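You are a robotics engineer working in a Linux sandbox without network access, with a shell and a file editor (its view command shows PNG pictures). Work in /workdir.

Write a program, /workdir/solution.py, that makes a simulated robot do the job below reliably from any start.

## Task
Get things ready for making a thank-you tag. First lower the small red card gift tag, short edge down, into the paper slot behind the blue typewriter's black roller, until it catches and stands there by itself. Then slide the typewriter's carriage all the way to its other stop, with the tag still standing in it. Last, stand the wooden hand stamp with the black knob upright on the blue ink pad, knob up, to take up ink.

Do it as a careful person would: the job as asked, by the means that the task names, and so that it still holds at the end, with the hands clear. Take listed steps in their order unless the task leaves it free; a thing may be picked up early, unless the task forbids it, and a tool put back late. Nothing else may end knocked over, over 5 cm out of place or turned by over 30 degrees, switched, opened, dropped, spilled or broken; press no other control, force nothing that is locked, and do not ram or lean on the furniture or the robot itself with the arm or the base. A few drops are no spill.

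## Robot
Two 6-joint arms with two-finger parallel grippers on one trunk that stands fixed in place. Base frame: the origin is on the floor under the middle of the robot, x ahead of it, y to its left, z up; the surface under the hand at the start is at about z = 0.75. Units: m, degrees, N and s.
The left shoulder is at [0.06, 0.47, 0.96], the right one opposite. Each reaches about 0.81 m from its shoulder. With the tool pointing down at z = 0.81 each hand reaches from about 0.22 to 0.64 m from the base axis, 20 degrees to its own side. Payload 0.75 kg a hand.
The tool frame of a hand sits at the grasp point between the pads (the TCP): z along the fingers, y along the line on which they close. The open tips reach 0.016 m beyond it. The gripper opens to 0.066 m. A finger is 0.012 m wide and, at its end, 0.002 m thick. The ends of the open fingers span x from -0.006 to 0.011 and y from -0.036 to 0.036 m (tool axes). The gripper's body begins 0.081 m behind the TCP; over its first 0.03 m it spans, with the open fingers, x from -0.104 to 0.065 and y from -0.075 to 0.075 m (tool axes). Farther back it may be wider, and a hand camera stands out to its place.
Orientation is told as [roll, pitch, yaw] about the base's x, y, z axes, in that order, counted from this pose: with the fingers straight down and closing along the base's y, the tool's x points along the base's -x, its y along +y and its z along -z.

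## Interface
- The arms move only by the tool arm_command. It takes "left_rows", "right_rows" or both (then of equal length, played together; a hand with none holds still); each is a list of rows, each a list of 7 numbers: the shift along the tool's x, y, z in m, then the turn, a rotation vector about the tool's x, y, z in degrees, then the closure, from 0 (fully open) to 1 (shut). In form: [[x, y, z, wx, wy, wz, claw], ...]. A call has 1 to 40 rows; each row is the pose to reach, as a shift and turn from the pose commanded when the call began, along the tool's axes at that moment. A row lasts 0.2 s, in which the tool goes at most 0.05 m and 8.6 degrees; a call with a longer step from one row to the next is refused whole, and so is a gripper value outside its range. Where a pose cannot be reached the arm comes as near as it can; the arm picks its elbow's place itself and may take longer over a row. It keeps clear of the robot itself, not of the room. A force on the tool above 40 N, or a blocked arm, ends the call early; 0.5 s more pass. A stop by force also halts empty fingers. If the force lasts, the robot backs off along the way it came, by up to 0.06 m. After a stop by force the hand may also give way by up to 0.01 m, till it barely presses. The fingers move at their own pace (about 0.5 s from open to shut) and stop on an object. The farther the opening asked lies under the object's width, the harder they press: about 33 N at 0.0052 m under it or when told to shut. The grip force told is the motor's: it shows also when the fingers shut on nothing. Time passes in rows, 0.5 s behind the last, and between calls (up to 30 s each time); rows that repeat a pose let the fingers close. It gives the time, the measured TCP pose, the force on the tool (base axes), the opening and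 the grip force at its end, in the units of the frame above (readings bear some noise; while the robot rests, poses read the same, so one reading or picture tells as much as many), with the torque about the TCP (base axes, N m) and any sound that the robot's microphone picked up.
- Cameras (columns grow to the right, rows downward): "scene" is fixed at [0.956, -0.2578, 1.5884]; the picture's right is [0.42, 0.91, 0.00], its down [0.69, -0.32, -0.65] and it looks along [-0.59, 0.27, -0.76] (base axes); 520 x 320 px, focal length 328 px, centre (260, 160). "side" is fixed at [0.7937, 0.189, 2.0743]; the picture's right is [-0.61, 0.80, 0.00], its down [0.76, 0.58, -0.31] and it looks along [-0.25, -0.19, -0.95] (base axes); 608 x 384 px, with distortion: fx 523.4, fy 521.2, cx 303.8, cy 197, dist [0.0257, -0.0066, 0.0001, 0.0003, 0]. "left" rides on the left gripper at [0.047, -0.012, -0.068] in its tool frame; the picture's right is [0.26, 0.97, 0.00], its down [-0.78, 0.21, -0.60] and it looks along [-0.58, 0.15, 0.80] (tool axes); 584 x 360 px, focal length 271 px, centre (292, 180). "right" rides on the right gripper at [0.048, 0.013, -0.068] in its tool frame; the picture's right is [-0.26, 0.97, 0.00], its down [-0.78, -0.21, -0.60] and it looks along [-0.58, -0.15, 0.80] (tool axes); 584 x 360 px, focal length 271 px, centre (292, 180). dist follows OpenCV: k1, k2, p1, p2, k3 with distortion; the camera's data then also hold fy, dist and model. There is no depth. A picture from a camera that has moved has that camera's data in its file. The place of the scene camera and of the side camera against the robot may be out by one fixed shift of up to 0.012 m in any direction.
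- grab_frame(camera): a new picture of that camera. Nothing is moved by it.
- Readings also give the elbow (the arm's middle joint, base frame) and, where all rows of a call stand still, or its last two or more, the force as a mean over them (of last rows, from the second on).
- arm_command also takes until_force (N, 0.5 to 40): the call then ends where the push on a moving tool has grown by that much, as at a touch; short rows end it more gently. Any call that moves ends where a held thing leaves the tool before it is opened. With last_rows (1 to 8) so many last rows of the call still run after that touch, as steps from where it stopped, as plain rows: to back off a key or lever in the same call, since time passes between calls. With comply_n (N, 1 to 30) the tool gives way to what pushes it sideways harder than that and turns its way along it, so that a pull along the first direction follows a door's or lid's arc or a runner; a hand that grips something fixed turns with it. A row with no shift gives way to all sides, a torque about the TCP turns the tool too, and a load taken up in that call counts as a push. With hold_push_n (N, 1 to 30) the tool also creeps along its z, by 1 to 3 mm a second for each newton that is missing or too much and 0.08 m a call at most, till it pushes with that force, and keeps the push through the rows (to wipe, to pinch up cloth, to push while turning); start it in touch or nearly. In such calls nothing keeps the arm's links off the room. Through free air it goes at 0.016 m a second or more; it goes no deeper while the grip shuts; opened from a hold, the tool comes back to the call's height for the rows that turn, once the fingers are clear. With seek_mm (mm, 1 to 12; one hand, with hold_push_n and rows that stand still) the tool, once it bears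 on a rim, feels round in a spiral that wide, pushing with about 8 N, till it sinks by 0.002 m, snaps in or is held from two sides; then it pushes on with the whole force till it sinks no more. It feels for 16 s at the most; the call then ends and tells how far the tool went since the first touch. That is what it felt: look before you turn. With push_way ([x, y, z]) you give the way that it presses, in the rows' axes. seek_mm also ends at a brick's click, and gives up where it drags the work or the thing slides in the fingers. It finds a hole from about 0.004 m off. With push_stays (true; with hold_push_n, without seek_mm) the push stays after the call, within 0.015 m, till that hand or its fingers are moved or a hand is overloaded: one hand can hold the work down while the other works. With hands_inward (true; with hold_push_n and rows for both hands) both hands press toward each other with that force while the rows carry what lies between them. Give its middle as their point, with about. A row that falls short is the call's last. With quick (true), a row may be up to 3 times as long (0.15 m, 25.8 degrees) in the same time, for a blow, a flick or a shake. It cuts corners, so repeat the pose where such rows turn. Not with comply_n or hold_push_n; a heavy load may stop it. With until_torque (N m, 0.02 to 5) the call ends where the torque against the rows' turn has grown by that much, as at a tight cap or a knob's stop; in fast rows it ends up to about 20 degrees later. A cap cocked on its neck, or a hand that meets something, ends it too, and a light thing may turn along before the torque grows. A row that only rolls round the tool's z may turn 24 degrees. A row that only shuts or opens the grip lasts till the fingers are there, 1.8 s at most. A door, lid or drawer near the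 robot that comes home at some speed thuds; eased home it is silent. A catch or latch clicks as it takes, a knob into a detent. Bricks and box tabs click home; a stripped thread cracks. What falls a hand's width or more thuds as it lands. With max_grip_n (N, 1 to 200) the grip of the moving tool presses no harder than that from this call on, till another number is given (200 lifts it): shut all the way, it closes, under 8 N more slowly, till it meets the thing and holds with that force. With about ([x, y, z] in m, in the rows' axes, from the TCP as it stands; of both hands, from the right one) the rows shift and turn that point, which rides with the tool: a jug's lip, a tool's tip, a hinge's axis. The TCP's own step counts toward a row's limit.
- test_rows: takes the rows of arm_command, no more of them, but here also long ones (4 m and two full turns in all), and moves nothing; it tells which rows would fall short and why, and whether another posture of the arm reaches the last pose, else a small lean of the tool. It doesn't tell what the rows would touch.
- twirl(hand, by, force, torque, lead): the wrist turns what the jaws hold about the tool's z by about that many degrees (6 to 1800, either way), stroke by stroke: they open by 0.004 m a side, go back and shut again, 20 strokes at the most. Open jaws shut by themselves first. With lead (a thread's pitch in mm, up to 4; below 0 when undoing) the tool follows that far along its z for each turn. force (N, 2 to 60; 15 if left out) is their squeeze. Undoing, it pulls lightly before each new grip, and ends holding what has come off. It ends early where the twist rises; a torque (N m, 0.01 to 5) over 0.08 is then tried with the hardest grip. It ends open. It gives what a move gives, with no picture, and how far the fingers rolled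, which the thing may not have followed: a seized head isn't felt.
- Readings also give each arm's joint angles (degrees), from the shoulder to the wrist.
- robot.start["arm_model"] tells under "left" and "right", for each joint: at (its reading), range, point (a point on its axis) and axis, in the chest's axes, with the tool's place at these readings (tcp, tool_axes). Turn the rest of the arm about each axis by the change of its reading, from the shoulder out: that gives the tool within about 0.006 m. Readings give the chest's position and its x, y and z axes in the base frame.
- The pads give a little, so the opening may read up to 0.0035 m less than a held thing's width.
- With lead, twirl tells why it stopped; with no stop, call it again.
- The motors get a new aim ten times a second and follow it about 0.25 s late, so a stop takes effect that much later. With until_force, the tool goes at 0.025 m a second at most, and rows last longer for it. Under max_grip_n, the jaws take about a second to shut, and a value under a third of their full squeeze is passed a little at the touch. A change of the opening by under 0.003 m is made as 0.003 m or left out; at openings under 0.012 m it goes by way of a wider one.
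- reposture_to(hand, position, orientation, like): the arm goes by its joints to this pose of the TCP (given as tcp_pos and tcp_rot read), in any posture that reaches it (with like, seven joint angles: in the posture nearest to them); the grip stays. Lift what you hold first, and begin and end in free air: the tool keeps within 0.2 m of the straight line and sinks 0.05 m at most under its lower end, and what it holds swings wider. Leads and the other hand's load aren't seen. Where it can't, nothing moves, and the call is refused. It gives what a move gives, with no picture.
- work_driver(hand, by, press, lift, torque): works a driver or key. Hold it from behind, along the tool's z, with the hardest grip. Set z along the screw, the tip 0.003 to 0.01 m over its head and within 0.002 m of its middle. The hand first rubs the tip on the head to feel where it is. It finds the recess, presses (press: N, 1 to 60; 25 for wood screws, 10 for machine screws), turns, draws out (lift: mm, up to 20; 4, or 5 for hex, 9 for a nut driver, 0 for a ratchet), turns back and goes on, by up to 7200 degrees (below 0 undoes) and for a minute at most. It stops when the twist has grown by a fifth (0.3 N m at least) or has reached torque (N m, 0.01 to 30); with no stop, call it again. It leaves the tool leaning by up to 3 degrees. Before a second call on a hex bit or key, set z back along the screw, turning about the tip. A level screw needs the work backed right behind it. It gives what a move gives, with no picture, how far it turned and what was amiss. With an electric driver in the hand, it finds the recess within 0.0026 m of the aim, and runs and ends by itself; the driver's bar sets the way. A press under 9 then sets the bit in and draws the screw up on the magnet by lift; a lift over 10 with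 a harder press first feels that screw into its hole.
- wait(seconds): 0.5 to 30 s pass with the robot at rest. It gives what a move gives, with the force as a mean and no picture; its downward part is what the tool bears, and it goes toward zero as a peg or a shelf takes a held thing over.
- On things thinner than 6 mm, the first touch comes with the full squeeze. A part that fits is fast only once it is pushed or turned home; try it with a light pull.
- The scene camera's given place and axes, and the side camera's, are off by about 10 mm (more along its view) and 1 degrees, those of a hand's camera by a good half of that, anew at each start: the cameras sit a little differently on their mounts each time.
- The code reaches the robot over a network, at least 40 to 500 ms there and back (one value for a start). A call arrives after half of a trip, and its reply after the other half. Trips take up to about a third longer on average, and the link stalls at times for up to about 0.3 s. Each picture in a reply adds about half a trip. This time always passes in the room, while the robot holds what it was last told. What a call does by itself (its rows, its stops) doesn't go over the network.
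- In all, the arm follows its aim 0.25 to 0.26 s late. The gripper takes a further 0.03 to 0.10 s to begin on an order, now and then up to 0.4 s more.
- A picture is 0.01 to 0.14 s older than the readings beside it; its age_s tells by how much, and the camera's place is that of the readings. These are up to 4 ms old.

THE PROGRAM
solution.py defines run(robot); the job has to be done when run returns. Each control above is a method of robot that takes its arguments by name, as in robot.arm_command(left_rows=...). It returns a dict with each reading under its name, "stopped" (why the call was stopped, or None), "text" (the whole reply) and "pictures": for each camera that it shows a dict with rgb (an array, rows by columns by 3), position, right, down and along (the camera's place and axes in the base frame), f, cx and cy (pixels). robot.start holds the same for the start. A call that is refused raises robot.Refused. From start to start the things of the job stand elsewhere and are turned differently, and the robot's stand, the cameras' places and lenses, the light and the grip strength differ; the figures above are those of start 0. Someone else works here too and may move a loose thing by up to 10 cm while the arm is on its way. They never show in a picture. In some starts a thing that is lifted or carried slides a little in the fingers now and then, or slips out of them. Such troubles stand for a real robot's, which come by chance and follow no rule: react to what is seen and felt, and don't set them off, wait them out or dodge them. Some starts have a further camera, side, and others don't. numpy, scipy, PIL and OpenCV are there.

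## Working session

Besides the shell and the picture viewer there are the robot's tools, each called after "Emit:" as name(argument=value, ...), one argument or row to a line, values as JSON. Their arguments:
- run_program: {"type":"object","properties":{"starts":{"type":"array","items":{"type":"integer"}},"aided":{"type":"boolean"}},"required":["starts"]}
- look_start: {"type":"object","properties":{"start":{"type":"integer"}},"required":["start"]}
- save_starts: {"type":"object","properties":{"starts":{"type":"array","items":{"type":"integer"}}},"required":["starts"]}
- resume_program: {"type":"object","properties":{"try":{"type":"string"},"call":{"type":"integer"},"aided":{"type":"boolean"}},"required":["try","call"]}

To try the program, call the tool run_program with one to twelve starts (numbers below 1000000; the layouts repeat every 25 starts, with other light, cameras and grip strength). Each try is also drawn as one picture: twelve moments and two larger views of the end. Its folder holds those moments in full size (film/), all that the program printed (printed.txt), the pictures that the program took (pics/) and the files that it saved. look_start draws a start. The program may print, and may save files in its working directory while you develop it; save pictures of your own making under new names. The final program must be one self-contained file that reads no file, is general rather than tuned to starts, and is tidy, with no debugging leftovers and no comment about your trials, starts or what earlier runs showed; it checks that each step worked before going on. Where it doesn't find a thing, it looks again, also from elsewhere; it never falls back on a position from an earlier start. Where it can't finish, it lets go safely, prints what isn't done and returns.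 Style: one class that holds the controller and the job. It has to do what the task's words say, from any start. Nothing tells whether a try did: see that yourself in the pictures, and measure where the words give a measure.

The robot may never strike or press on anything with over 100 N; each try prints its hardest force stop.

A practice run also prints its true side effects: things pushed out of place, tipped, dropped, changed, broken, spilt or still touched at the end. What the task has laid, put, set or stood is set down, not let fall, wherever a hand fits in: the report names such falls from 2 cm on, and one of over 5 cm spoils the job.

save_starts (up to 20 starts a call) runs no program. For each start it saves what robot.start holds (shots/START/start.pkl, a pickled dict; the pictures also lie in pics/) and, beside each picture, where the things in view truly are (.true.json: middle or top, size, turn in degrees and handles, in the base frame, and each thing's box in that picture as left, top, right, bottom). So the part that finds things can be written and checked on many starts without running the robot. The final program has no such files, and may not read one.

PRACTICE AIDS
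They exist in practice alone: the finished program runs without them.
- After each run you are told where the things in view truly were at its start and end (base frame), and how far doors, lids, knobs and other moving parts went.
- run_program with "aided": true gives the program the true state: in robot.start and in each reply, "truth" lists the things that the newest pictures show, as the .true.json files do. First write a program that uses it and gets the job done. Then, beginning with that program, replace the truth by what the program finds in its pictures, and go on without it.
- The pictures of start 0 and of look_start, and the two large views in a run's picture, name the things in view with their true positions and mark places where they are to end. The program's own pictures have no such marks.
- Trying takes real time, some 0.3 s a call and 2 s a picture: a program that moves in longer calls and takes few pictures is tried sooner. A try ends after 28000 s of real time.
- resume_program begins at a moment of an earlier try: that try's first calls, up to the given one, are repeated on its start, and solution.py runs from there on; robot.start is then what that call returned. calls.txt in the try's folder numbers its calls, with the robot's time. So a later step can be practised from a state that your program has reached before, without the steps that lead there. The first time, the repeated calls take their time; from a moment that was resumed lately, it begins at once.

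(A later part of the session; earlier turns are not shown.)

Emit:
run_program(
  starts=[39,40,36,49,50,51,52,53,54,55],
)

```text
start 39: the program ran to its end; ended at 241 s after 123 calls; force stops 0; side effects: none; picture: runs/030_start39/film.png
truly, at the start (base frame, m): gift tag middle [0.53, -0.33, 0.819], turned -90.0 degrees; typewriter paper slot top [0.486, -0.05, 0.833], turned -90.0 degrees; typewriter carriage middle [0.469, -0.048, 0.846], slid to 0.0 (shut 0.0, open 0.09); thanks stamp middle [0.348, 0.216, 0.784], turned 167.0 degrees; blue ink pad middle [0.468, 0.322, 0.757], turned -93.0 degrees; digit 6 key middle [0.328, -0.05, 0.819], slid to -0.0 (shut 0.0, open 0.009); digit 5 key middle [0.328, -0.027, 0.819], slid to -0.0 (shut 0.0, open 0.009); digit 7 key middle [0.328, -0.072, 0.819], slid to -0.0 (shut 0.0, open 0.009); digit 4 key middle [0.328, -0.005, 0.819], slid to -0.0 (shut 0.0, open 0.009); digit 8 key middle [0.328, -0.095, 0.819], slid to -0.0 (shut 0.0, open 0.009); letter t key middle [0.307, -0.039, 0.81], slid to -0.0 (shut 0.0, open 0.009); letter y key middle [0.307, -0.061, 0.81], slid to -0.0 (shut 0.0, open 0.009); letter r key middle [0.307, -0.016, 0.81], slid to -0.0 (shut 0.0, open 0.009); letter u key middle [0.307, -0.084, 0.81], slid to -0.0 (shut 0.0, open 0.009); digit 3 key middle [0.328, 0.018, 0.819], slid to -0.0 (shut 0.0, open 0.009); digit 9 key middle [0.328, -0.117, 0.819], slid to -0.0 (shut 0.0, open 0.009)
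truly, at the end (base frame, m): gift tag middle [0.489, 0.036, 0.883], turned -90.0 degrees; typewriter paper slot top [0.486, 0.04, 0.833], turned -90.0 degrees; typewriter carriage middle [0.469, 0.042, 0.846], slid to 0.09 (shut 0.0, open 0.09); thanks stamp middle [0.468, 0.325, 0.799], turned -108.0 degrees; blue ink pad middle [0.468, 0.322, 0.757], turned -93.0 degrees; gum arabic pot middle [0.53, -0.33, 0.784], turned -90.0 degrees; letter p key middle [0.307, -0.151, 0.81], slid to -0.0 (shut 0.0, open 0.009); letter o key middle [0.307, -0.129, 0.81], slid to -0.0 (shut 0.0, open 0.009); digit 9 key middle [0.328, -0.117, 0.819], slid to -0.0 (shut 0.0, open 0.009); letter l key middle [0.286, -0.14, 0.801], slid to -0.0 (shut 0.0, open 0.009); letter i key middle [0.307, -0.106, 0.81], slid to -0.0 (shut 0.0, open 0.009); letter k key middle [0.286, -0.117, 0.801], slid to -0.0 (shut 0.0, open 0.009); letter j key middle [0.286, -0.095, 0.801], slid to -0.0 (shut 0.0, open 0.009); letter u key middle [0.307, -0.084, 0.81], slid to -0.0 (shut 0.0, open 0.009); digit 7 key middle [0.328, -0.072, 0.819], slid to -0.0 (shut 0.0, open 0.009); letter h key middle [0.286, -0.072, 0.801], slid to -0.0 (shut 0.0, open 0.009)
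truly, parts that move: typewriter carriage slides from 0 (shut) to 90 (open) mm: 0 at the start, 0 to 90 on the way, 90 at the end; digit 6 key slides from 0 (shut) to 9 (open) mm: -0 at the start, -0 to -0 on the way, -0 at the end; digit 5 key slides from 0 (shut) to 9 (open) mm: -0 at the start, -0 to -0 on the way, -0 at the end; digit 7 key slides from 0 (shut) to 9 (open) mm: -0 at the start, -0 to -0 on the way, -0 at the end; digit 4 key slides from 0 (shut) to 9 (open) mm: -0 at the start, -0 to -0 on the way, -0 at the end; digit 8 key slides from 0 (shut) to 9 (open) mm: -0 at the start, -0 to -0 on the way, -0 at the end; letter t key slides from 0 (shut) to 9 (open) mm: -0 at the start, -0 to -0 on the way, -0 at the end; letter y key slides from 0 (shut) to 9 (open) mm: -0 at the start, -0 to -0 on the way, -0 at the end
The job is done.

start 40: the program ran to its end; ended at 234 s after 120 calls; force stops 0; side effects: none; picture: runs/030_start40/film.png
truly, at the start (base frame, m): gift tag middle [0.53, -0.38, 0.819], turned -90.0 degrees; typewriter paper slot top [0.486, -0.1, 0.833], turned -90.0 degrees; typewriter carriage middle [0.469, -0.098, 0.846], slid to 0.0 (shut 0.0, open 0.09); thanks stamp middle [0.399, 0.128, 0.784], turned -46.0 degrees; blue ink pad middle [0.459, 0.344, 0.757], turned -80.0 degrees; digit 1 key middle [0.328, 0.012, 0.819], slid to -0.0 (shut 0.0, open 0.009); digit 2 key middle [0.328, -0.01, 0.819], slid to -0.0 (shut 0.0, open 0.009); letter q key middle [0.307, 0.001, 0.81], slid to -0.0 (shut 0.0, open 0.009); digit 3 key middle [0.328, -0.033, 0.819], slid to -0.0 (shut 0.0, open 0.009); letter w key middle [0.307, -0.021, 0.81], slid to -0.0 (shut 0.0, open 0.009); letter a key middle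 [0.286, -0.01, 0.801], slid to -0.0 (shut 0.0, open 0.009); digit 6 key middle [0.328, -0.1, 0.819], slid to -0.0 (shut 0.0, open 0.009); digit 5 key middle [0.328, -0.078, 0.819], slid to -0.0 (shut 0.0, open 0.009); digit 4 key middle [0.328, -0.055, 0.819], slid to -0.0 (shut 0.0, open 0.009); letter e key middle [0.307, -0.044, 0.81], slid to -0.0 (shut 0.0, open 0.009); digit 7 key middle [0.328, -0.123, 0.819], slid to -0.0 (shut 0.0, open 0.009)
truly, at the end (base frame, m): gift tag middle [0.489, -0.015, 0.883], turned -90.0 degrees; typewriter paper slot top [0.486, -0.01, 0.833], turned -90.0 degrees; typewriter carriage middle [0.469, -0.008, 0.846], slid to 0.09 (shut 0.0, open 0.09); thanks stamp middle [0.461, 0.343, 0.799], turned -65.0 degrees; blue ink pad middle [0.459, 0.344, 0.757], turned -80.0 degrees; gum arabic pot middle [0.53, -0.38, 0.784], turned -90.0 degrees; digit 0 key middle [0.328, -0.19, 0.819], slid to -0.0 (shut 0.0, open 0.009); letter p key middle [0.307, -0.201, 0.81], slid to -0.0 (shut 0.0, open 0.009); digit 9 key middle [0.328, -0.168, 0.819], slid to -0.0 (shut 0.0, open 0.009); letter o key middle [0.307, -0.179, 0.81], slid to -0.0 (shut 0.0, open 0.009); letter l key middle [0.286, -0.19, 0.801], slid to -0.0 (shut 0.0, open 0.009); letter i key middle [0.307, -0.156, 0.81], slid to -0.0 (shut 0.0, open 0.009); digit 8 key middle [0.328, -0.145, 0.819], slid to -0.0 (shut 0.0, open 0.009); letter k key middle [0.286, -0.168, 0.801], slid to -0.0 (shut 0.0, open 0.009); letter u key middle [0.307, -0.134, 0.81], slid to -0.0 (shut 0.0, open 0.009); letter j key middle [0.286, -0.145, 0.801], slid to -0.0 (shut 0.0, open 0.009)
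truly, parts that move: typewriter carriage slides from 0 (shut) to 90 (open) mm: 0 at the start, 0 to 90 on the way, 90 at the end; digit 1 key slides from 0 (shut) to 9 (open) mm: -0 at the start, -0 to -0 on the way, -0 at the end; digit 2 key slides from 0 (shut) to 9 (open) mm: -0 at the start, -0 to -0 on the way, -0 at the end; letter q key slides from 0 (shut) to 9 (open) mm: -0 at the start, -0 to -0 on the way, -0 at the end; digit 3 key slides from 0 (shut) to 9 (open) mm: -0 at the start, -0 to -0 on the way, -0 at the end; letter w key slides from 0 (shut) to 9 (open) mm: -0 at the start, -0 to -0 on the way, -0 at the end; letter a key slides from 0 (shut) to 9 (open) mm: -0 at the start, -0 to -0 on the way, -0 at the end; digit 6 key slides from 0 (shut) to 9 (open) mm: -0 at the start, -0 to -0 on the way, -0 at the end
The job is done.

start 36: the program ran to its end; ended at 244 s after 131 calls; force stops 0; side effects: none; picture: runs/030_start36/film.png
truly, at the start (base frame, m): gift tag middle [0.53, -0.33, 0.819], turned -90.0 degrees; typewriter paper slot top [0.486, -0.05, 0.833], turned -90.0 degrees; typewriter carriage middle [0.469, -0.048, 0.846], slid to 0.0 (shut 0.0, open 0.09); thanks stamp middle [0.403, 0.376, 0.784], turned 6.0 degrees; blue ink pad middle [0.543, 0.247, 0.757], turned 165.0 degrees; digit 8 key middle [0.328, -0.095, 0.819], slid to -0.0 (shut 0.0, open 0.009); digit 7 key middle [0.328, -0.072, 0.819], slid to -0.0 (shut 0.0, open 0.009); digit 9 key middle [0.328, -0.117, 0.819], slid to -0.0 (shut 0.0, open 0.009); digit 6 key middle [0.328, -0.05, 0.819], slid to -0.0 (shut 0.0, open 0.009); digit 0 key middle [0.328, -0.14, 0.819], slid to -0.0 (shut 0.0, open 0.009); digit 5 key middle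 [0.328, -0.027, 0.819], slid to -0.0 (shut 0.0, open 0.009); letter u key middle [0.307, -0.084, 0.81], slid to -0.0 (shut 0.0, open 0.009); letter i key middle [0.307, -0.106, 0.81], slid to -0.0 (shut 0.0, open 0.009); letter y key middle [0.307, -0.061, 0.81], slid to -0.0 (shut 0.0, open 0.009); digit 4 key middle [0.328, -0.005, 0.819], slid to -0.0 (shut 0.0, open 0.009); letter o key middle [0.307, -0.129, 0.81], slid to -0.0 (shut 0.0, open 0.009)
truly, at the end (base frame, m): gift tag middle [0.489, 0.036, 0.883], turned -90.0 degrees; typewriter paper slot top [0.486, 0.04, 0.833], turned -90.0 degrees; typewriter carriage middle [0.469, 0.042, 0.846], slid to 0.09 (shut 0.0, open 0.09); thanks stamp middle [0.543, 0.248, 0.799], turned -180.0 degrees; blue ink pad middle [0.543, 0.247, 0.757], turned 165.0 degrees; gum arabic pot middle [0.53, -0.33, 0.784], turned -90.0 degrees; letter p key middle [0.307, -0.151, 0.81], slid to -0.0 (shut 0.0, open 0.009); digit 0 key middle [0.328, -0.14, 0.819], slid to -0.0 (shut 0.0, open 0.009); letter o key middle [0.307, -0.129, 0.81], slid to -0.0 (shut 0.0, open 0.009); letter l key middle [0.286, -0.14, 0.801], slid to -0.0 (shut 0.0, open 0.009); digit 9 key middle [0.328, -0.117, 0.819], slid to -0.0 (shut 0.0, open 0.009); letter k key middle [0.286, -0.117, 0.801], slid to -0.0 (shut 0.0, open 0.009); letter i key middle [0.307, -0.106, 0.81], slid to -0.0 (shut 0.0, open 0.009); digit 8 key middle [0.328, -0.095, 0.819], slid to -0.0 (shut 0.0, open 0.009); letter j key middle [0.286, -0.095, 0.801], slid to -0.0 (shut 0.0, open 0.009); letter m key middle [0.265, -0.106, 0.792], slid to -0.0 (shut 0.0, open 0.009)
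truly, parts that move: typewriter carriage slides from 0 (shut) to 90 (open) mm: 0 at the start, 0 to 90 on the way, 90 at the end; digit 8 key slides from 0 (shut) to 9 (open) mm: -0 at the start, -0 to -0 on the way, -0 at the end; digit 7 key slides from 0 (shut) to 9 (open) mm: -0 at the start, -0 to -0 on the way, -0 at the end; digit 9 key slides from 0 (shut) to 9 (open) mm: -0 at the start, -0 to -0 on the way, -0 at the end; digit 6 key slides from 0 (shut) to 9 (open) mm: -0 at the start, -0 to -0 on the way, -0 at the end; digit 0 key slides from 0 (shut) to 9 (open) mm: -0 at the start, -0 to -0 on the way, -0 at the end; digit 5 key slides from 0 (shut) to 9 (open) mm: -0 at the start, -0 to -0 on the way, -0 at the end; letter u key slides from 0 (shut) to 9 (open) mm: -0 at the start, -0 to -0 on the way, -0 at the end
The job is done.

start 49: the program ran to its end; ended at 277 s after 127 calls; force stops 0; side effects: none; picture: runs/030_start49/film.png
truly, at the start (base frame, m): gift tag middle [0.53, -0.38, 0.819], turned -90.0 degrees; typewriter paper slot top [0.486, -0.1, 0.833], turned -90.0 degrees; typewriter carriage middle [0.469, -0.098, 0.846], slid to 0.0 (shut 0.0, open 0.09); thanks stamp middle [0.415, 0.215, 0.784], turned 56.0 degrees; blue ink pad middle [0.626, 0.177, 0.757], turned 120.0 degrees; digit 6 key middle [0.328, -0.1, 0.819], slid to -0.0 (shut 0.0, open 0.009); digit 5 key middle [0.328, -0.078, 0.819], slid to -0.0 (shut 0.0, open 0.009); digit 7 key middle [0.328, -0.123, 0.819], slid to -0.0 (shut 0.0, open 0.009); digit 4 key middle [0.328, -0.055, 0.819], slid to -0.0 (shut 0.0, open 0.009); digit 8 key middle [0.328, -0.145, 0.819], slid to -0.0 (shut 0.0, open 0.009); digit 3 key middle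 [0.328, -0.033, 0.819], slid to -0.0 (shut 0.0, open 0.009); digit 9 key middle [0.328, -0.168, 0.819], slid to -0.0 (shut 0.0, open 0.009); letter t key middle [0.307, -0.089, 0.81], slid to -0.0 (shut 0.0, open 0.009); letter y key middle [0.307, -0.111, 0.81], slid to -0.0 (shut 0.0, open 0.009); letter r key middle [0.307, -0.066, 0.81], slid to -0.0 (shut 0.0, open 0.009); letter u key middle [0.307, -0.134, 0.81], slid to -0.0 (shut 0.0, open 0.009)
truly, at the end (base frame, m): gift tag middle [0.489, -0.015, 0.883], turned -90.0 degrees; typewriter paper slot top [0.486, -0.01, 0.833], turned -90.0 degrees; typewriter carriage middle [0.469, -0.008, 0.846], slid to 0.09 (shut 0.0, open 0.09); thanks stamp middle [0.626, 0.176, 0.799], turned 135.0 degrees; blue ink pad middle [0.626, 0.177, 0.757], turned 120.0 degrees; gum arabic pot middle [0.53, -0.38, 0.784], turned -90.0 degrees; digit 0 key middle [0.328, -0.19, 0.819], slid to -0.0 (shut 0.0, open 0.009); letter p key middle [0.307, -0.201, 0.81], slid to -0.0 (shut 0.0, open 0.009); digit 9 key middle [0.328, -0.168, 0.819], slid to -0.0 (shut 0.0, open 0.009); letter o key middle [0.307, -0.179, 0.81], slid to -0.0 (shut 0.0, open 0.009); letter l key middle [0.286, -0.19, 0.801], slid to -0.0 (shut 0.0, open 0.009); letter i key middle [0.307, -0.156, 0.81], slid to -0.0 (shut 0.0, open 0.009); digit 8 key middle [0.328, -0.145, 0.819], slid to -0.0 (shut 0.0, open 0.009); letter k key middle [0.286, -0.168, 0.801], slid to -0.0 (shut 0.0, open 0.009); letter u key middle [0.307, -0.134, 0.81], slid to -0.0 (shut 0.0, open 0.009); letter j key middle [0.286, -0.145, 0.801], slid to -0.0 (shut 0.0, open 0.009)
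truly, parts that move: typewriter carriage slides from 0 (shut) to 90 (open) mm: 0 at the start, 0 to 90 on the way, 90 at the end; digit 6 key slides from 0 (shut) to 9 (open) mm: -0 at the start, -0 to -0 on the way, -0 at the end; digit 5 key slides from 0 (shut) to 9 (open) mm: -0 at the start, -0 to -0 on the way, -0 at the end; digit 7 key slides from 0 (shut) to 9 (open) mm: -0 at the start, -0 to -0 on the way, -0 at the end; digit 4 key slides from 0 (shut) to 9 (open) mm: -0 at the start, -0 to -0 on the way, -0 at the end; digit 8 key slides from 0 (shut) to 9 (open) mm: -0 at the start, -0 to -0 on the way, -0 at the end; digit 3 key slides from 0 (shut) to 9 (open) mm: -0 at the start, -0 to -0 on the way, -0 at the end; digit 9 key slides from 0 (shut) to 9 (open) mm: -0 at the start, -0 to -0 on the way, -0 at the end
The job is done.

start 50: the program ran to its end; ended at 352 s after 167 calls; force stops 13, the hardest at 40 N; side effects: none; picture: runs/030_start50/film.png
truly, at the start (base frame, m): gift tag middle [0.58, -0.33, 0.819], turned -90.0 degrees; typewriter paper slot top [0.536, -0.05, 0.833], turned -90.0 degrees; typewriter carriage middle [0.519, -0.048, 0.846], slid to 0.0 (shut 0.0, open 0.09); thanks stamp middle [0.274, 0.17, 0.784], turned 156.0 degrees; blue ink pad middle [0.665, 0.217, 0.757], turned 18.0 degrees; digit 8 key middle [0.378, -0.095, 0.819], slid to -0.0 (shut 0.0, open 0.009); digit 9 key middle [0.378, -0.117, 0.819], slid to -0.0 (shut 0.0, open 0.009); digit 7 key middle [0.378, -0.072, 0.819], slid to -0.0 (shut 0.0, open 0.009); letter i key middle [0.357, -0.106, 0.81], slid to -0.0 (shut 0.0, open 0.009); digit 0 key middle [0.378, -0.14, 0.819], slid to -0.0 (shut 0.0, open 0.009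); letter u key middle [0.357, -0.084, 0.81], slid to -0.0 (shut 0.0, open 0.009); letter o key middle [0.357, -0.129, 0.81], slid to -0.0 (shut 0.0, open 0.009); digit 6 key middle [0.378, -0.05, 0.819], slid to -0.0 (shut 0.0, open 0.009); letter y key middle [0.357, -0.061, 0.81], slid to -0.0 (shut 0.0, open 0.009); letter p key middle [0.357, -0.151, 0.81], slid to -0.0 (shut 0.0, open 0.009); letter j key middle [0.336, -0.095, 0.801], slid to -0.0 (shut 0.0, open 0.009)
truly, at the end (base frame, m): gift tag middle [0.513, 0.044, 0.883], turned -88.0 degrees; typewriter paper slot top [0.517, 0.054, 0.833], turned -88.0 degrees; typewriter carriage middle [0.5, 0.056, 0.846], slid to 0.0884 (shut 0.0, open 0.09); thanks stamp middle [0.666, 0.215, 0.799], turned -147.0 degrees; blue ink pad middle [0.665, 0.217, 0.757], turned 18.0 degrees; gum arabic pot middle [0.58, -0.33, 0.784], turned -90.0 degrees; letter p key middle [0.343, -0.14, 0.81], slid to -0.0 (shut 0.0, open 0.009); digit 0 key middle [0.364, -0.128, 0.819], slid to -0.0 (shut 0.0, open 0.009); letter l key middle [0.322, -0.129, 0.801], slid to -0.0 (shut 0.0, open 0.009); letter o key middle [0.343, -0.117, 0.81], slid to -0.0 (shut 0.0, open 0.009); digit 9 key middle [0.364, -0.106, 0.819], slid to -0.0 (shut 0.0, open 0.009); letter k key middle [0.322, -0.107, 0.801], slid to -0.0 (shut 0.0, open 0.009); letter i key middle [0.342, -0.095, 0.81], slid to -0.0 (shut 0.0, open 0.009); digit 8 key middle [0.363, -0.083, 0.819], slid to -0.0 (shut 0.0, open 0.009); digit 1 key middle [0.359, 0.074, 0.819], slid to -0.0 (shut 0.0, open 0.009); letter m key middle [0.3, -0.096, 0.792], slid to -0.0 (shut 0.0, open 0.009)
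truly, parts that move: typewriter carriage slides from 0 (shut) to 90 (open) mm: 0 at the start, 0 to 88.4 on the way, 88.4 at the end; digit 8 key slides from 0 (shut) to 9 (open) mm: -0 at the start, -0 to -0 on the way, -0 at the end; digit 9 key slides from 0 (shut) to 9 (open) mm: -0 at the start, -0 to -0 on the way, -0 at the end; digit 7 key slides from 0 (shut) to 9 (open) mm: -0 at the start, -0 to -0 on the way, -0 at the end; letter i key slides from 0 (shut) to 9 (open) mm: -0 at the start, -0 to -0 on the way, -0 at the end; digit 0 key slides from 0 (shut) to 9 (open) mm: -0 at the start, -0 to -0 on the way, -0 at the end; letter u key slides from 0 (shut) to 9 (open) mm: -0 at the start, -0 to -0 on the way, -0 at the end; letter o key slides from 0 (shut) to 9 (open) mm: -0 at the start, -0 to -0 on the way, -0 at the end
[slide_carriage pic 34] Setback: the typewriter does not show where it was.
The job is done.

start 51: the program ran to its end; ended at 242 s after 126 calls; force stops 0; side effects: none; picture: runs/030_start51/film.png
truly, at the start (base frame, m): gift tag middle [0.53, -0.28, 0.819], turned -90.0 degrees; typewriter paper slot top [0.486, 0.0, 0.833], turned -90.0 degrees; typewriter carriage middle [0.469, 0.002, 0.846], slid to 0.0 (shut 0.0, open 0.09); thanks stamp middle [0.422, 0.219, 0.784], turned 175.0 degrees; blue ink pad middle [0.568, 0.219, 0.757], turned 112.0 degrees; digit 8 key middle [0.328, -0.045, 0.819], slid to -0.0 (shut 0.0, open 0.009); digit 7 key middle [0.328, -0.023, 0.819], slid to -0.0 (shut 0.0, open 0.009); digit 9 key middle [0.328, -0.068, 0.819], slid to -0.0 (shut 0.0, open 0.009); digit 6 key middle [0.328, 0.0, 0.819], slid to -0.0 (shut 0.0, open 0.009); digit 0 key middle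 [0.328, -0.09, 0.819], slid to -0.0 (shut 0.0, open 0.009); letter u key middle [0.307, -0.034, 0.81], slid to -0.0 (shut 0.0, open 0.009); letter i key middle [0.307, -0.056, 0.81], slid to -0.0 (shut 0.0, open 0.009); letter y key middle [0.307, -0.011, 0.81], slid to -0.0 (shut 0.0, open 0.009); digit 5 key middle [0.328, 0.022, 0.819], slid to -0.0 (shut 0.0, open 0.009); letter o key middle [0.307, -0.079, 0.81], slid to -0.0 (shut 0.0, open 0.009); letter t key middle [0.307, 0.011, 0.81], slid to -0.0 (shut 0.0, open 0.009)
truly, at the end (base frame, m): gift tag middle [0.489, 0.084, 0.883], turned -90.0 degrees; typewriter paper slot top [0.486, 0.09, 0.833], turned -90.0 degrees; typewriter carriage middle [0.469, 0.092, 0.846], slid to 0.09 (shut 0.0, open 0.09); thanks stamp middle [0.57, 0.216, 0.799], turned -158.0 degrees; blue ink pad middle [0.569, 0.218, 0.757], turned 112.0 degrees; gum arabic pot middle [0.53, -0.28, 0.784], turned -90.0 degrees; digit 1 key middle [0.328, 0.112, 0.819], slid to -0.0 (shut 0.0, open 0.009); letter q key middle [0.307, 0.101, 0.81], slid to -0.0 (shut 0.0, open 0.009); digit 2 key middle [0.328, 0.09, 0.819], slid to -0.0 (shut 0.0, open 0.009); letter p key middle [0.307, -0.101, 0.81], slid to -0.0 (shut 0.0, open 0.009); digit 0 key middle [0.328, -0.09, 0.819], slid to -0.0 (shut 0.0, open 0.009); letter a key middle [0.286, 0.09, 0.801], slid to -0.0 (shut 0.0, open 0.009); letter w key middle [0.307, 0.079, 0.81], slid to -0.0 (shut 0.0, open 0.009); digit 3 key middle [0.328, 0.067, 0.819], slid to -0.0 (shut 0.0, open 0.009); letter l key middle [0.286, -0.09, 0.801], slid to -0.0 (shut 0.0, open 0.009); letter o key middle [0.307, -0.079, 0.81], slid to -0.0 (shut 0.0, open 0.009)
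truly, parts that move: typewriter carriage slides from 0 (shut) to 90 (open) mm: 0 at the start, 0 to 90 on the way, 90 at the end; digit 8 key slides from 0 (shut) to 9 (open) mm: -0 at the start, -0 to -0 on the way, -0 at the end; digit 7 key slides from 0 (shut) to 9 (open) mm: -0 at the start, -0 to -0 on the way, -0 at the end; digit 9 key slides from 0 (shut) to 9 (open) mm: -0 at the start, -0 to -0 on the way, -0 at the end; digit 6 key slides from 0 (shut) to 9 (open) mm: -0 at the start, -0 to -0 on the way, -0 at the end; digit 0 key slides from 0 (shut) to 9 (open) mm: -0 at the start, -0 to -0 on the way, -0 at the end; letter u key slides from 0 (shut) to 9 (open) mm: -0 at the start, -0 to -0 on the way, -0 at the end; letter i key slides from 0 (shut) to 9 (open) mm: -0 at the start, -0 to -0 on the way, -0 at the end
The job is done.

start 52: the program ran to its end; ended at 254 s after 132 calls; force stops 1, the hardest at 40 N; side effects: none; picture: runs/030_start52/film.png
truly, at the start (base frame, m): gift tag middle [0.53, -0.33, 0.819], turned -90.0 degrees; typewriter paper slot top [0.486, -0.05, 0.833], turned -90.0 degrees; typewriter carriage middle [0.469, -0.048, 0.846], slid to 0.0 (shut 0.0, open 0.09); thanks stamp middle [0.394, 0.252, 0.784], turned 5.0 degrees; blue ink pad middle [0.546, 0.185, 0.757], turned 49.0 degrees; digit 8 key middle [0.328, -0.095, 0.819], slid to -0.0 (shut 0.0, open 0.009); digit 7 key middle [0.328, -0.073, 0.819], slid to -0.0 (shut 0.0, open 0.009); digit 9 key middle [0.328, -0.118, 0.819], slid to -0.0 (shut 0.0, open 0.009); digit 6 key middle [0.328, -0.05, 0.819], slid to -0.0 (shut 0.0, open 0.009); digit 0 key middle [0.328, -0.14, 0.819], slid to -0.0 (shut 0.0, open 0.009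); letter u key middle [0.307, -0.084, 0.81], slid to -0.0 (shut 0.0, open 0.009); letter i key middle [0.307, -0.106, 0.81], slid to -0.0 (shut 0.0, open 0.009); digit 5 key middle [0.328, -0.028, 0.819], slid to -0.0 (shut 0.0, open 0.009); letter y key middle [0.307, -0.061, 0.81], slid to -0.0 (shut 0.0, open 0.009); letter o key middle [0.307, -0.129, 0.81], slid to -0.0 (shut 0.0, open 0.009); letter t key middle [0.307, -0.039, 0.81], slid to -0.0 (shut 0.0, open 0.009)
truly, at the end (base frame, m): gift tag middle [0.489, 0.037, 0.883], turned -90.0 degrees; typewriter paper slot top [0.486, 0.04, 0.833], turned -90.0 degrees; typewriter carriage middle [0.469, 0.042, 0.846], slid to 0.09 (shut 0.0, open 0.09); thanks stamp middle [0.565, 0.186, 0.799], turned 49.0 degrees; blue ink pad middle [0.546, 0.185, 0.757], turned 49.0 degrees; gum arabic pot middle [0.53, -0.33, 0.784], turned -90.0 degrees; letter p key middle [0.307, -0.151, 0.81], slid to -0.0 (shut 0.0, open 0.009); digit 0 key middle [0.328, -0.14, 0.819], slid to -0.0 (shut 0.0, open 0.009); letter o key middle [0.307, -0.129, 0.81], slid to -0.0 (shut 0.0, open 0.009); digit 9 key middle [0.328, -0.118, 0.819], slid to -0.0 (shut 0.0, open 0.009); letter l key middle [0.286, -0.14, 0.801], slid to -0.0 (shut 0.0, open 0.009); letter i key middle [0.307, -0.106, 0.81], slid to -0.0 (shut 0.0, open 0.009); letter k key middle [0.286, -0.118, 0.801], slid to -0.0 (shut 0.0, open 0.009); digit 8 key middle [0.328, -0.095, 0.819], slid to -0.0 (shut 0.0, open 0.009); letter j key middle [0.286, -0.095, 0.801], slid to -0.0 (shut 0.0, open 0.009); letter u key middle [0.307, -0.084, 0.81], slid to -0.0 (shut 0.0, open 0.009)
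truly, parts that move: typewriter carriage slides from 0 (shut) to 90 (open) mm: 0 at the start, 0 to 90 on the way, 90 at the end; digit 8 key slides from 0 (shut) to 9 (open) mm: -0 at the start, -0 to -0 on the way, -0 at the end; digit 7 key slides from 0 (shut) to 9 (open) mm: -0 at the start, -0 to -0 on the way, -0 at the end; digit 9 key slides from 0 (shut) to 9 (open) mm: -0 at the start, -0 to -0 on the way, -0 at the end; digit 6 key slides from 0 (shut) to 9 (open) mm: -0 at the start, -0 to -0 on the way, -0 at the end; digit 0 key slides from 0 (shut) to 9 (open) mm: -0 at the start, -0 to -0 on the way, -0 at the end; letter u key slides from 0 (shut) to 9 (open) mm: -0 at the start, -0 to -0 on the way, -0 at the end; letter i key slides from 0 (shut) to 9 (open) mm: -0 at the start, -0 to -0 on the way, -0 at the end
The job is done.

start 53: the program ran to its end; ended at 248 s after 127 calls; force stops 1, the hardest at 40 N; side effects: none; picture: runs/030_start53/film.png
truly, at the start (base frame, m): gift tag middle [0.53, -0.33, 0.819], turned -90.0 degrees; typewriter paper slot top [0.486, -0.05, 0.833], turned -90.0 degrees; typewriter carriage middle [0.469, -0.048, 0.846], slid to 0.0 (shut 0.0, open 0.09); thanks stamp middle [0.378, 0.185, 0.784], turned -127.0 degrees; blue ink pad middle [0.562, 0.267, 0.757], turned 142.0 degrees; digit 1 key middle [0.328, 0.063, 0.819], slid to -0.0 (shut 0.0, open 0.009); digit 2 key middle [0.328, 0.04, 0.819], slid to -0.0 (shut 0.0, open 0.009); letter q key middle [0.307, 0.051, 0.81], slid to -0.0 (shut 0.0, open 0.009); digit 3 key middle [0.328, 0.018, 0.819], slid to -0.0 (shut 0.0, open 0.009); letter w key middle [0.307, 0.029, 0.81], slid to -0.0 (shut 0.0, open 0.009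); letter a key middle [0.286, 0.04, 0.801], slid to -0.0 (shut 0.0, open 0.009); digit 8 key middle [0.328, -0.095, 0.819], slid to -0.0 (shut 0.0, open 0.009); digit 9 key middle [0.328, -0.117, 0.819], slid to -0.0 (shut 0.0, open 0.009); digit 7 key middle [0.328, -0.072, 0.819], slid to -0.0 (shut 0.0, open 0.009); digit 0 key middle [0.328, -0.14, 0.819], slid to -0.0 (shut 0.0, open 0.009); digit 6 key middle [0.328, -0.05, 0.819], slid to -0.0 (shut 0.0, open 0.009)
truly, at the end (base frame, m): gift tag middle [0.489, 0.035, 0.883], turned -90.0 degrees; typewriter paper slot top [0.486, 0.04, 0.833], turned -90.0 degrees; typewriter carriage middle [0.469, 0.042, 0.846], slid to 0.09 (shut 0.0, open 0.09); thanks stamp middle [0.562, 0.267, 0.799], turned -53.0 degrees; blue ink pad middle [0.562, 0.267, 0.757], turned 142.0 degrees; gum arabic pot middle [0.53, -0.33, 0.784], turned -90.0 degrees; letter p key middle [0.307, -0.151, 0.81], slid to -0.0 (shut 0.0, open 0.009); digit 0 key middle [0.328, -0.14, 0.819], slid to -0.0 (shut 0.0, open 0.009); letter o key middle [0.307, -0.129, 0.81], slid to -0.0 (shut 0.0, open 0.009); letter l key middle [0.286, -0.14, 0.801], slid to -0.0 (shut 0.0, open 0.009); digit 9 key middle [0.328, -0.117, 0.819], slid to -0.0 (shut 0.0, open 0.009); letter k key middle [0.286, -0.117, 0.801], slid to -0.0 (shut 0.0, open 0.009); letter i key middle [0.307, -0.106, 0.81], slid to -0.0 (shut 0.0, open 0.009); digit 8 key middle [0.328, -0.095, 0.819], slid to -0.0 (shut 0.0, open 0.009); letter j key middle [0.286, -0.095, 0.801], slid to -0.0 (shut 0.0, open 0.009); letter m key middle [0.265, -0.106, 0.792], slid to -0.0 (shut 0.0, open 0.009)
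truly, parts that move: typewriter carriage slides from 0 (shut) to 90 (open) mm: 0 at the start, 0 to 90 on the way, 90 at the end; digit 1 key slides from 0 (shut) to 9 (open) mm: -0 at the start, -0 to -0 on the way, -0 at the end; digit 2 key slides from 0 (shut) to 9 (open) mm: -0 at the start, -0 to -0 on the way, -0 at the end; letter q key slides from 0 (shut) to 9 (open) mm: -0 at the start, -0 to -0 on the way, -0 at the end; digit 3 key slides from 0 (shut) to 9 (open) mm: -0 at the start, -0 to -0 on the way, -0 at the end; letter w key slides from 0 (shut) to 9 (open) mm: -0 at the start, -0 to -0 on the way, -0 at the end; letter a key slides from 0 (shut) to 9 (open) mm: -0 at the start, -0 to -0 on the way, -0 at the end; digit 8 key slides from 0 (shut) to 9 (open) mm: -0 at the start, -0 to -0 on the way, -0 at the end
The job is done.

start 54: the program ran to its end; ended at 251 s after 131 calls; force stops 0; side effects: none; picture: runs/030_start54/film.png
truly, at the start (base frame, m): gift tag middle [0.53, -0.33, 0.819], turned -90.0 degrees; typewriter paper slot top [0.486, -0.05, 0.833], turned -90.0 degrees; typewriter carriage middle [0.469, -0.048, 0.846], slid to 0.0 (shut 0.0, open 0.09); thanks stamp middle [0.325, 0.329, 0.784], turned -9.0 degrees; blue ink pad middle [0.612, 0.247, 0.757], turned -18.0 degrees; digit 8 key middle [0.328, -0.095, 0.819], slid to -0.0 (shut 0.0, open 0.009); digit 9 key middle [0.328, -0.117, 0.819], slid to -0.0 (shut 0.0, open 0.009); digit 7 key middle [0.328, -0.072, 0.819], slid to -0.0 (shut 0.0, open 0.009); digit 0 key middle [0.328, -0.14, 0.819], slid to -0.0 (shut 0.0, open 0.009); digit 6 key middle [0.328, -0.05, 0.819], slid to -0.0 (shut 0.0, open 0.009); digit 5 key middle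 [0.328, -0.027, 0.819], slid to -0.0 (shut 0.0, open 0.009); letter i key middle [0.307, -0.106, 0.81], slid to -0.0 (shut 0.0, open 0.009); letter u key middle [0.307, -0.084, 0.81], slid to -0.0 (shut 0.0, open 0.009); letter o key middle [0.307, -0.129, 0.81], slid to -0.0 (shut 0.0, open 0.009); letter y key middle [0.307, -0.061, 0.81], slid to -0.0 (shut 0.0, open 0.009); letter p key middle [0.307, -0.151, 0.81], slid to -0.0 (shut 0.0, open 0.009)
truly, at the end (base frame, m): gift tag middle [0.489, 0.035, 0.883], turned -90.0 degrees; typewriter paper slot top [0.486, 0.04, 0.833], turned -90.0 degrees; typewriter carriage middle [0.469, 0.042, 0.846], slid to 0.09 (shut 0.0, open 0.09); thanks stamp middle [0.612, 0.246, 0.799], turned 147.0 degrees; blue ink pad middle [0.612, 0.247, 0.757], turned -18.0 degrees; gum arabic pot middle [0.53, -0.33, 0.784], turned -90.0 degrees; letter p key middle [0.307, -0.151, 0.81], slid to -0.0 (shut 0.0, open 0.009); digit 0 key middle [0.328, -0.14, 0.819], slid to -0.0 (shut 0.0, open 0.009); letter o key middle [0.307, -0.129, 0.81], slid to -0.0 (shut 0.0, open 0.009); letter l key middle [0.286, -0.14, 0.801], slid to -0.0 (shut 0.0, open 0.009); digit 9 key middle [0.328, -0.117, 0.819], slid to -0.0 (shut 0.0, open 0.009); letter k key middle [0.286, -0.117, 0.801], slid to -0.0 (shut 0.0, open 0.009); letter i key middle [0.307, -0.106, 0.81], slid to -0.0 (shut 0.0, open 0.009); digit 8 key middle [0.328, -0.095, 0.819], slid to -0.0 (shut 0.0, open 0.009); letter j key middle [0.286, -0.095, 0.801], slid to -0.0 (shut 0.0, open 0.009); letter m key middle [0.265, -0.106, 0.792], slid to -0.0 (shut 0.0, open 0.009)
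truly, parts that move: typewriter carriage slides from 0 (shut) to 90 (open) mm: 0 at the start, 0 to 90 on the way, 90 at the end; digit 8 key slides from 0 (shut) to 9 (open) mm: -0 at the start, -0 to -0 on the way, -0 at the end; digit 9 key slides from 0 (shut) to 9 (open) mm: -0 at the start, -0 to -0 on the way, -0 at the end; digit 7 key slides from 0 (shut) to 9 (open) mm: -0 at the start, -0 to -0 on the way, -0 at the end; digit 0 key slides from 0 (shut) to 9 (open) mm: -0 at the start, -0 to -0 on the way, -0 at the end; digit 6 key slides from 0 (shut) to 9 (open) mm: -0 at the start, -0 to -0 on the way, -0 at the end; digit 5 key slides from 0 (shut) to 9 (open) mm: -0 at the start, -0 to -0 on the way, -0 at the end; letter i key slides from 0 (shut) to 9 (open) mm: -0 at the start, -0 to -0 on the way, -0 at the end
The job is done.

start 55: the program ran to its end; ended at 212 s after 128 calls; force stops 0; side effects: none; picture: runs/030_start55/film.png
truly, at the start (base frame, m): gift tag middle [0.53, -0.33, 0.819], turned -90.0 degrees; typewriter paper slot top [0.486, -0.05, 0.833], turned -90.0 degrees; typewriter carriage middle [0.469, -0.048, 0.846], slid to 0.0 (shut 0.0, open 0.09); thanks stamp middle [0.327, 0.297, 0.784], turned 152.0 degrees; blue ink pad middle [0.467, 0.386, 0.757], turned -17.0 degrees; digit 7 key middle [0.328, -0.073, 0.819], slid to -0.0 (shut 0.0, open 0.009); digit 6 key middle [0.328, -0.05, 0.819], slid to -0.0 (shut 0.0, open 0.009); digit 8 key middle [0.328, -0.095, 0.819], slid to -0.0 (shut 0.0, open 0.009); digit 5 key middle [0.328, -0.028, 0.819], slid to -0.0 (shut 0.0, open 0.009); digit 9 key middle [0.328, -0.118, 0.819], slid to -0.0 (shut 0.0, open 0.009); letter y key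 middle [0.307, -0.061, 0.81], slid to -0.0 (shut 0.0, open 0.009); letter u key middle [0.307, -0.084, 0.81], slid to -0.0 (shut 0.0, open 0.009); digit 4 key middle [0.328, -0.005, 0.819], slid to -0.0 (shut 0.0, open 0.009); letter t key middle [0.307, -0.039, 0.81], slid to -0.0 (shut 0.0, open 0.009); digit 0 key middle [0.328, -0.14, 0.819], slid to -0.0 (shut 0.0, open 0.009); letter i key middle [0.307, -0.106, 0.81], slid to -0.0 (shut 0.0, open 0.009)
truly, at the end (base frame, m): gift tag middle [0.483, 0.035, 0.883], turned -90.0 degrees; typewriter paper slot top [0.486, 0.04, 0.833], turned -90.0 degrees; typewriter carriage middle [0.469, 0.042, 0.846], slid to 0.09 (shut 0.0, open 0.09); thanks stamp middle [0.467, 0.387, 0.799], turned 178.0 degrees; blue ink pad middle [0.467, 0.386, 0.757], turned -17.0 degrees; gum arabic pot middle [0.53, -0.33, 0.784], turned -90.0 degrees; digit 0 key middle [0.328, -0.14, 0.819], slid to -0.0 (shut 0.0, open 0.009); letter p key middle [0.307, -0.151, 0.81], slid to -0.0 (shut 0.0, open 0.009); letter o key middle [0.307, -0.129, 0.81], slid to -0.0 (shut 0.0, open 0.009); digit 9 key middle [0.328, -0.118, 0.819], slid to -0.0 (shut 0.0, open 0.009); letter l key middle [0.286, -0.14, 0.801], slid to -0.0 (shut 0.0, open 0.009); letter i key middle [0.307, -0.106, 0.81], slid to -0.0 (shut 0.0, open 0.009); letter k key middle [0.286, -0.118, 0.801], slid to -0.0 (shut 0.0, open 0.009); digit 8 key middle [0.328, -0.095, 0.819], slid to -0.0 (shut 0.0, open 0.009); letter j key middle [0.286, -0.095, 0.801], slid to -0.0 (shut 0.0, open 0.009); letter u key middle [0.307, -0.084, 0.81], slid to -0.0 (shut 0.0, open 0.009)
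truly, parts that move: typewriter carriage slides from 0 (shut) to 90 (open) mm: 0 at the start, 0 to 90 on the way, 90 at the end; digit 7 key slides from 0 (shut) to 9 (open) mm: -0 at the start, -0 to -0 on the way, -0 at the end; digit 6 key slides from 0 (shut) to 9 (open) mm: -0 at the start, -0 to -0 on the way, -0 at the end; digit 8 key slides from 0 (shut) to 9 (open) mm: -0 at the start, -0 to -0 on the way, -0 at the end; digit 5 key slides from 0 (shut) to 9 (open) mm: -0 at the start, -0 to -0 on the way, -0 at the end; digit 9 key slides from 0 (shut) to 9 (open) mm: -0 at the start, -0 to -0 on the way, -0 at the end; letter y key slides from 0 (shut) to 9 (open) mm: -0 at the start, -0 to -0 on the way, -0 at the end; letter u key slides from 0 (shut) to 9 (open) mm: -0 at the start, -0 to -0 on the way, -0 at the end
The job is done.
```

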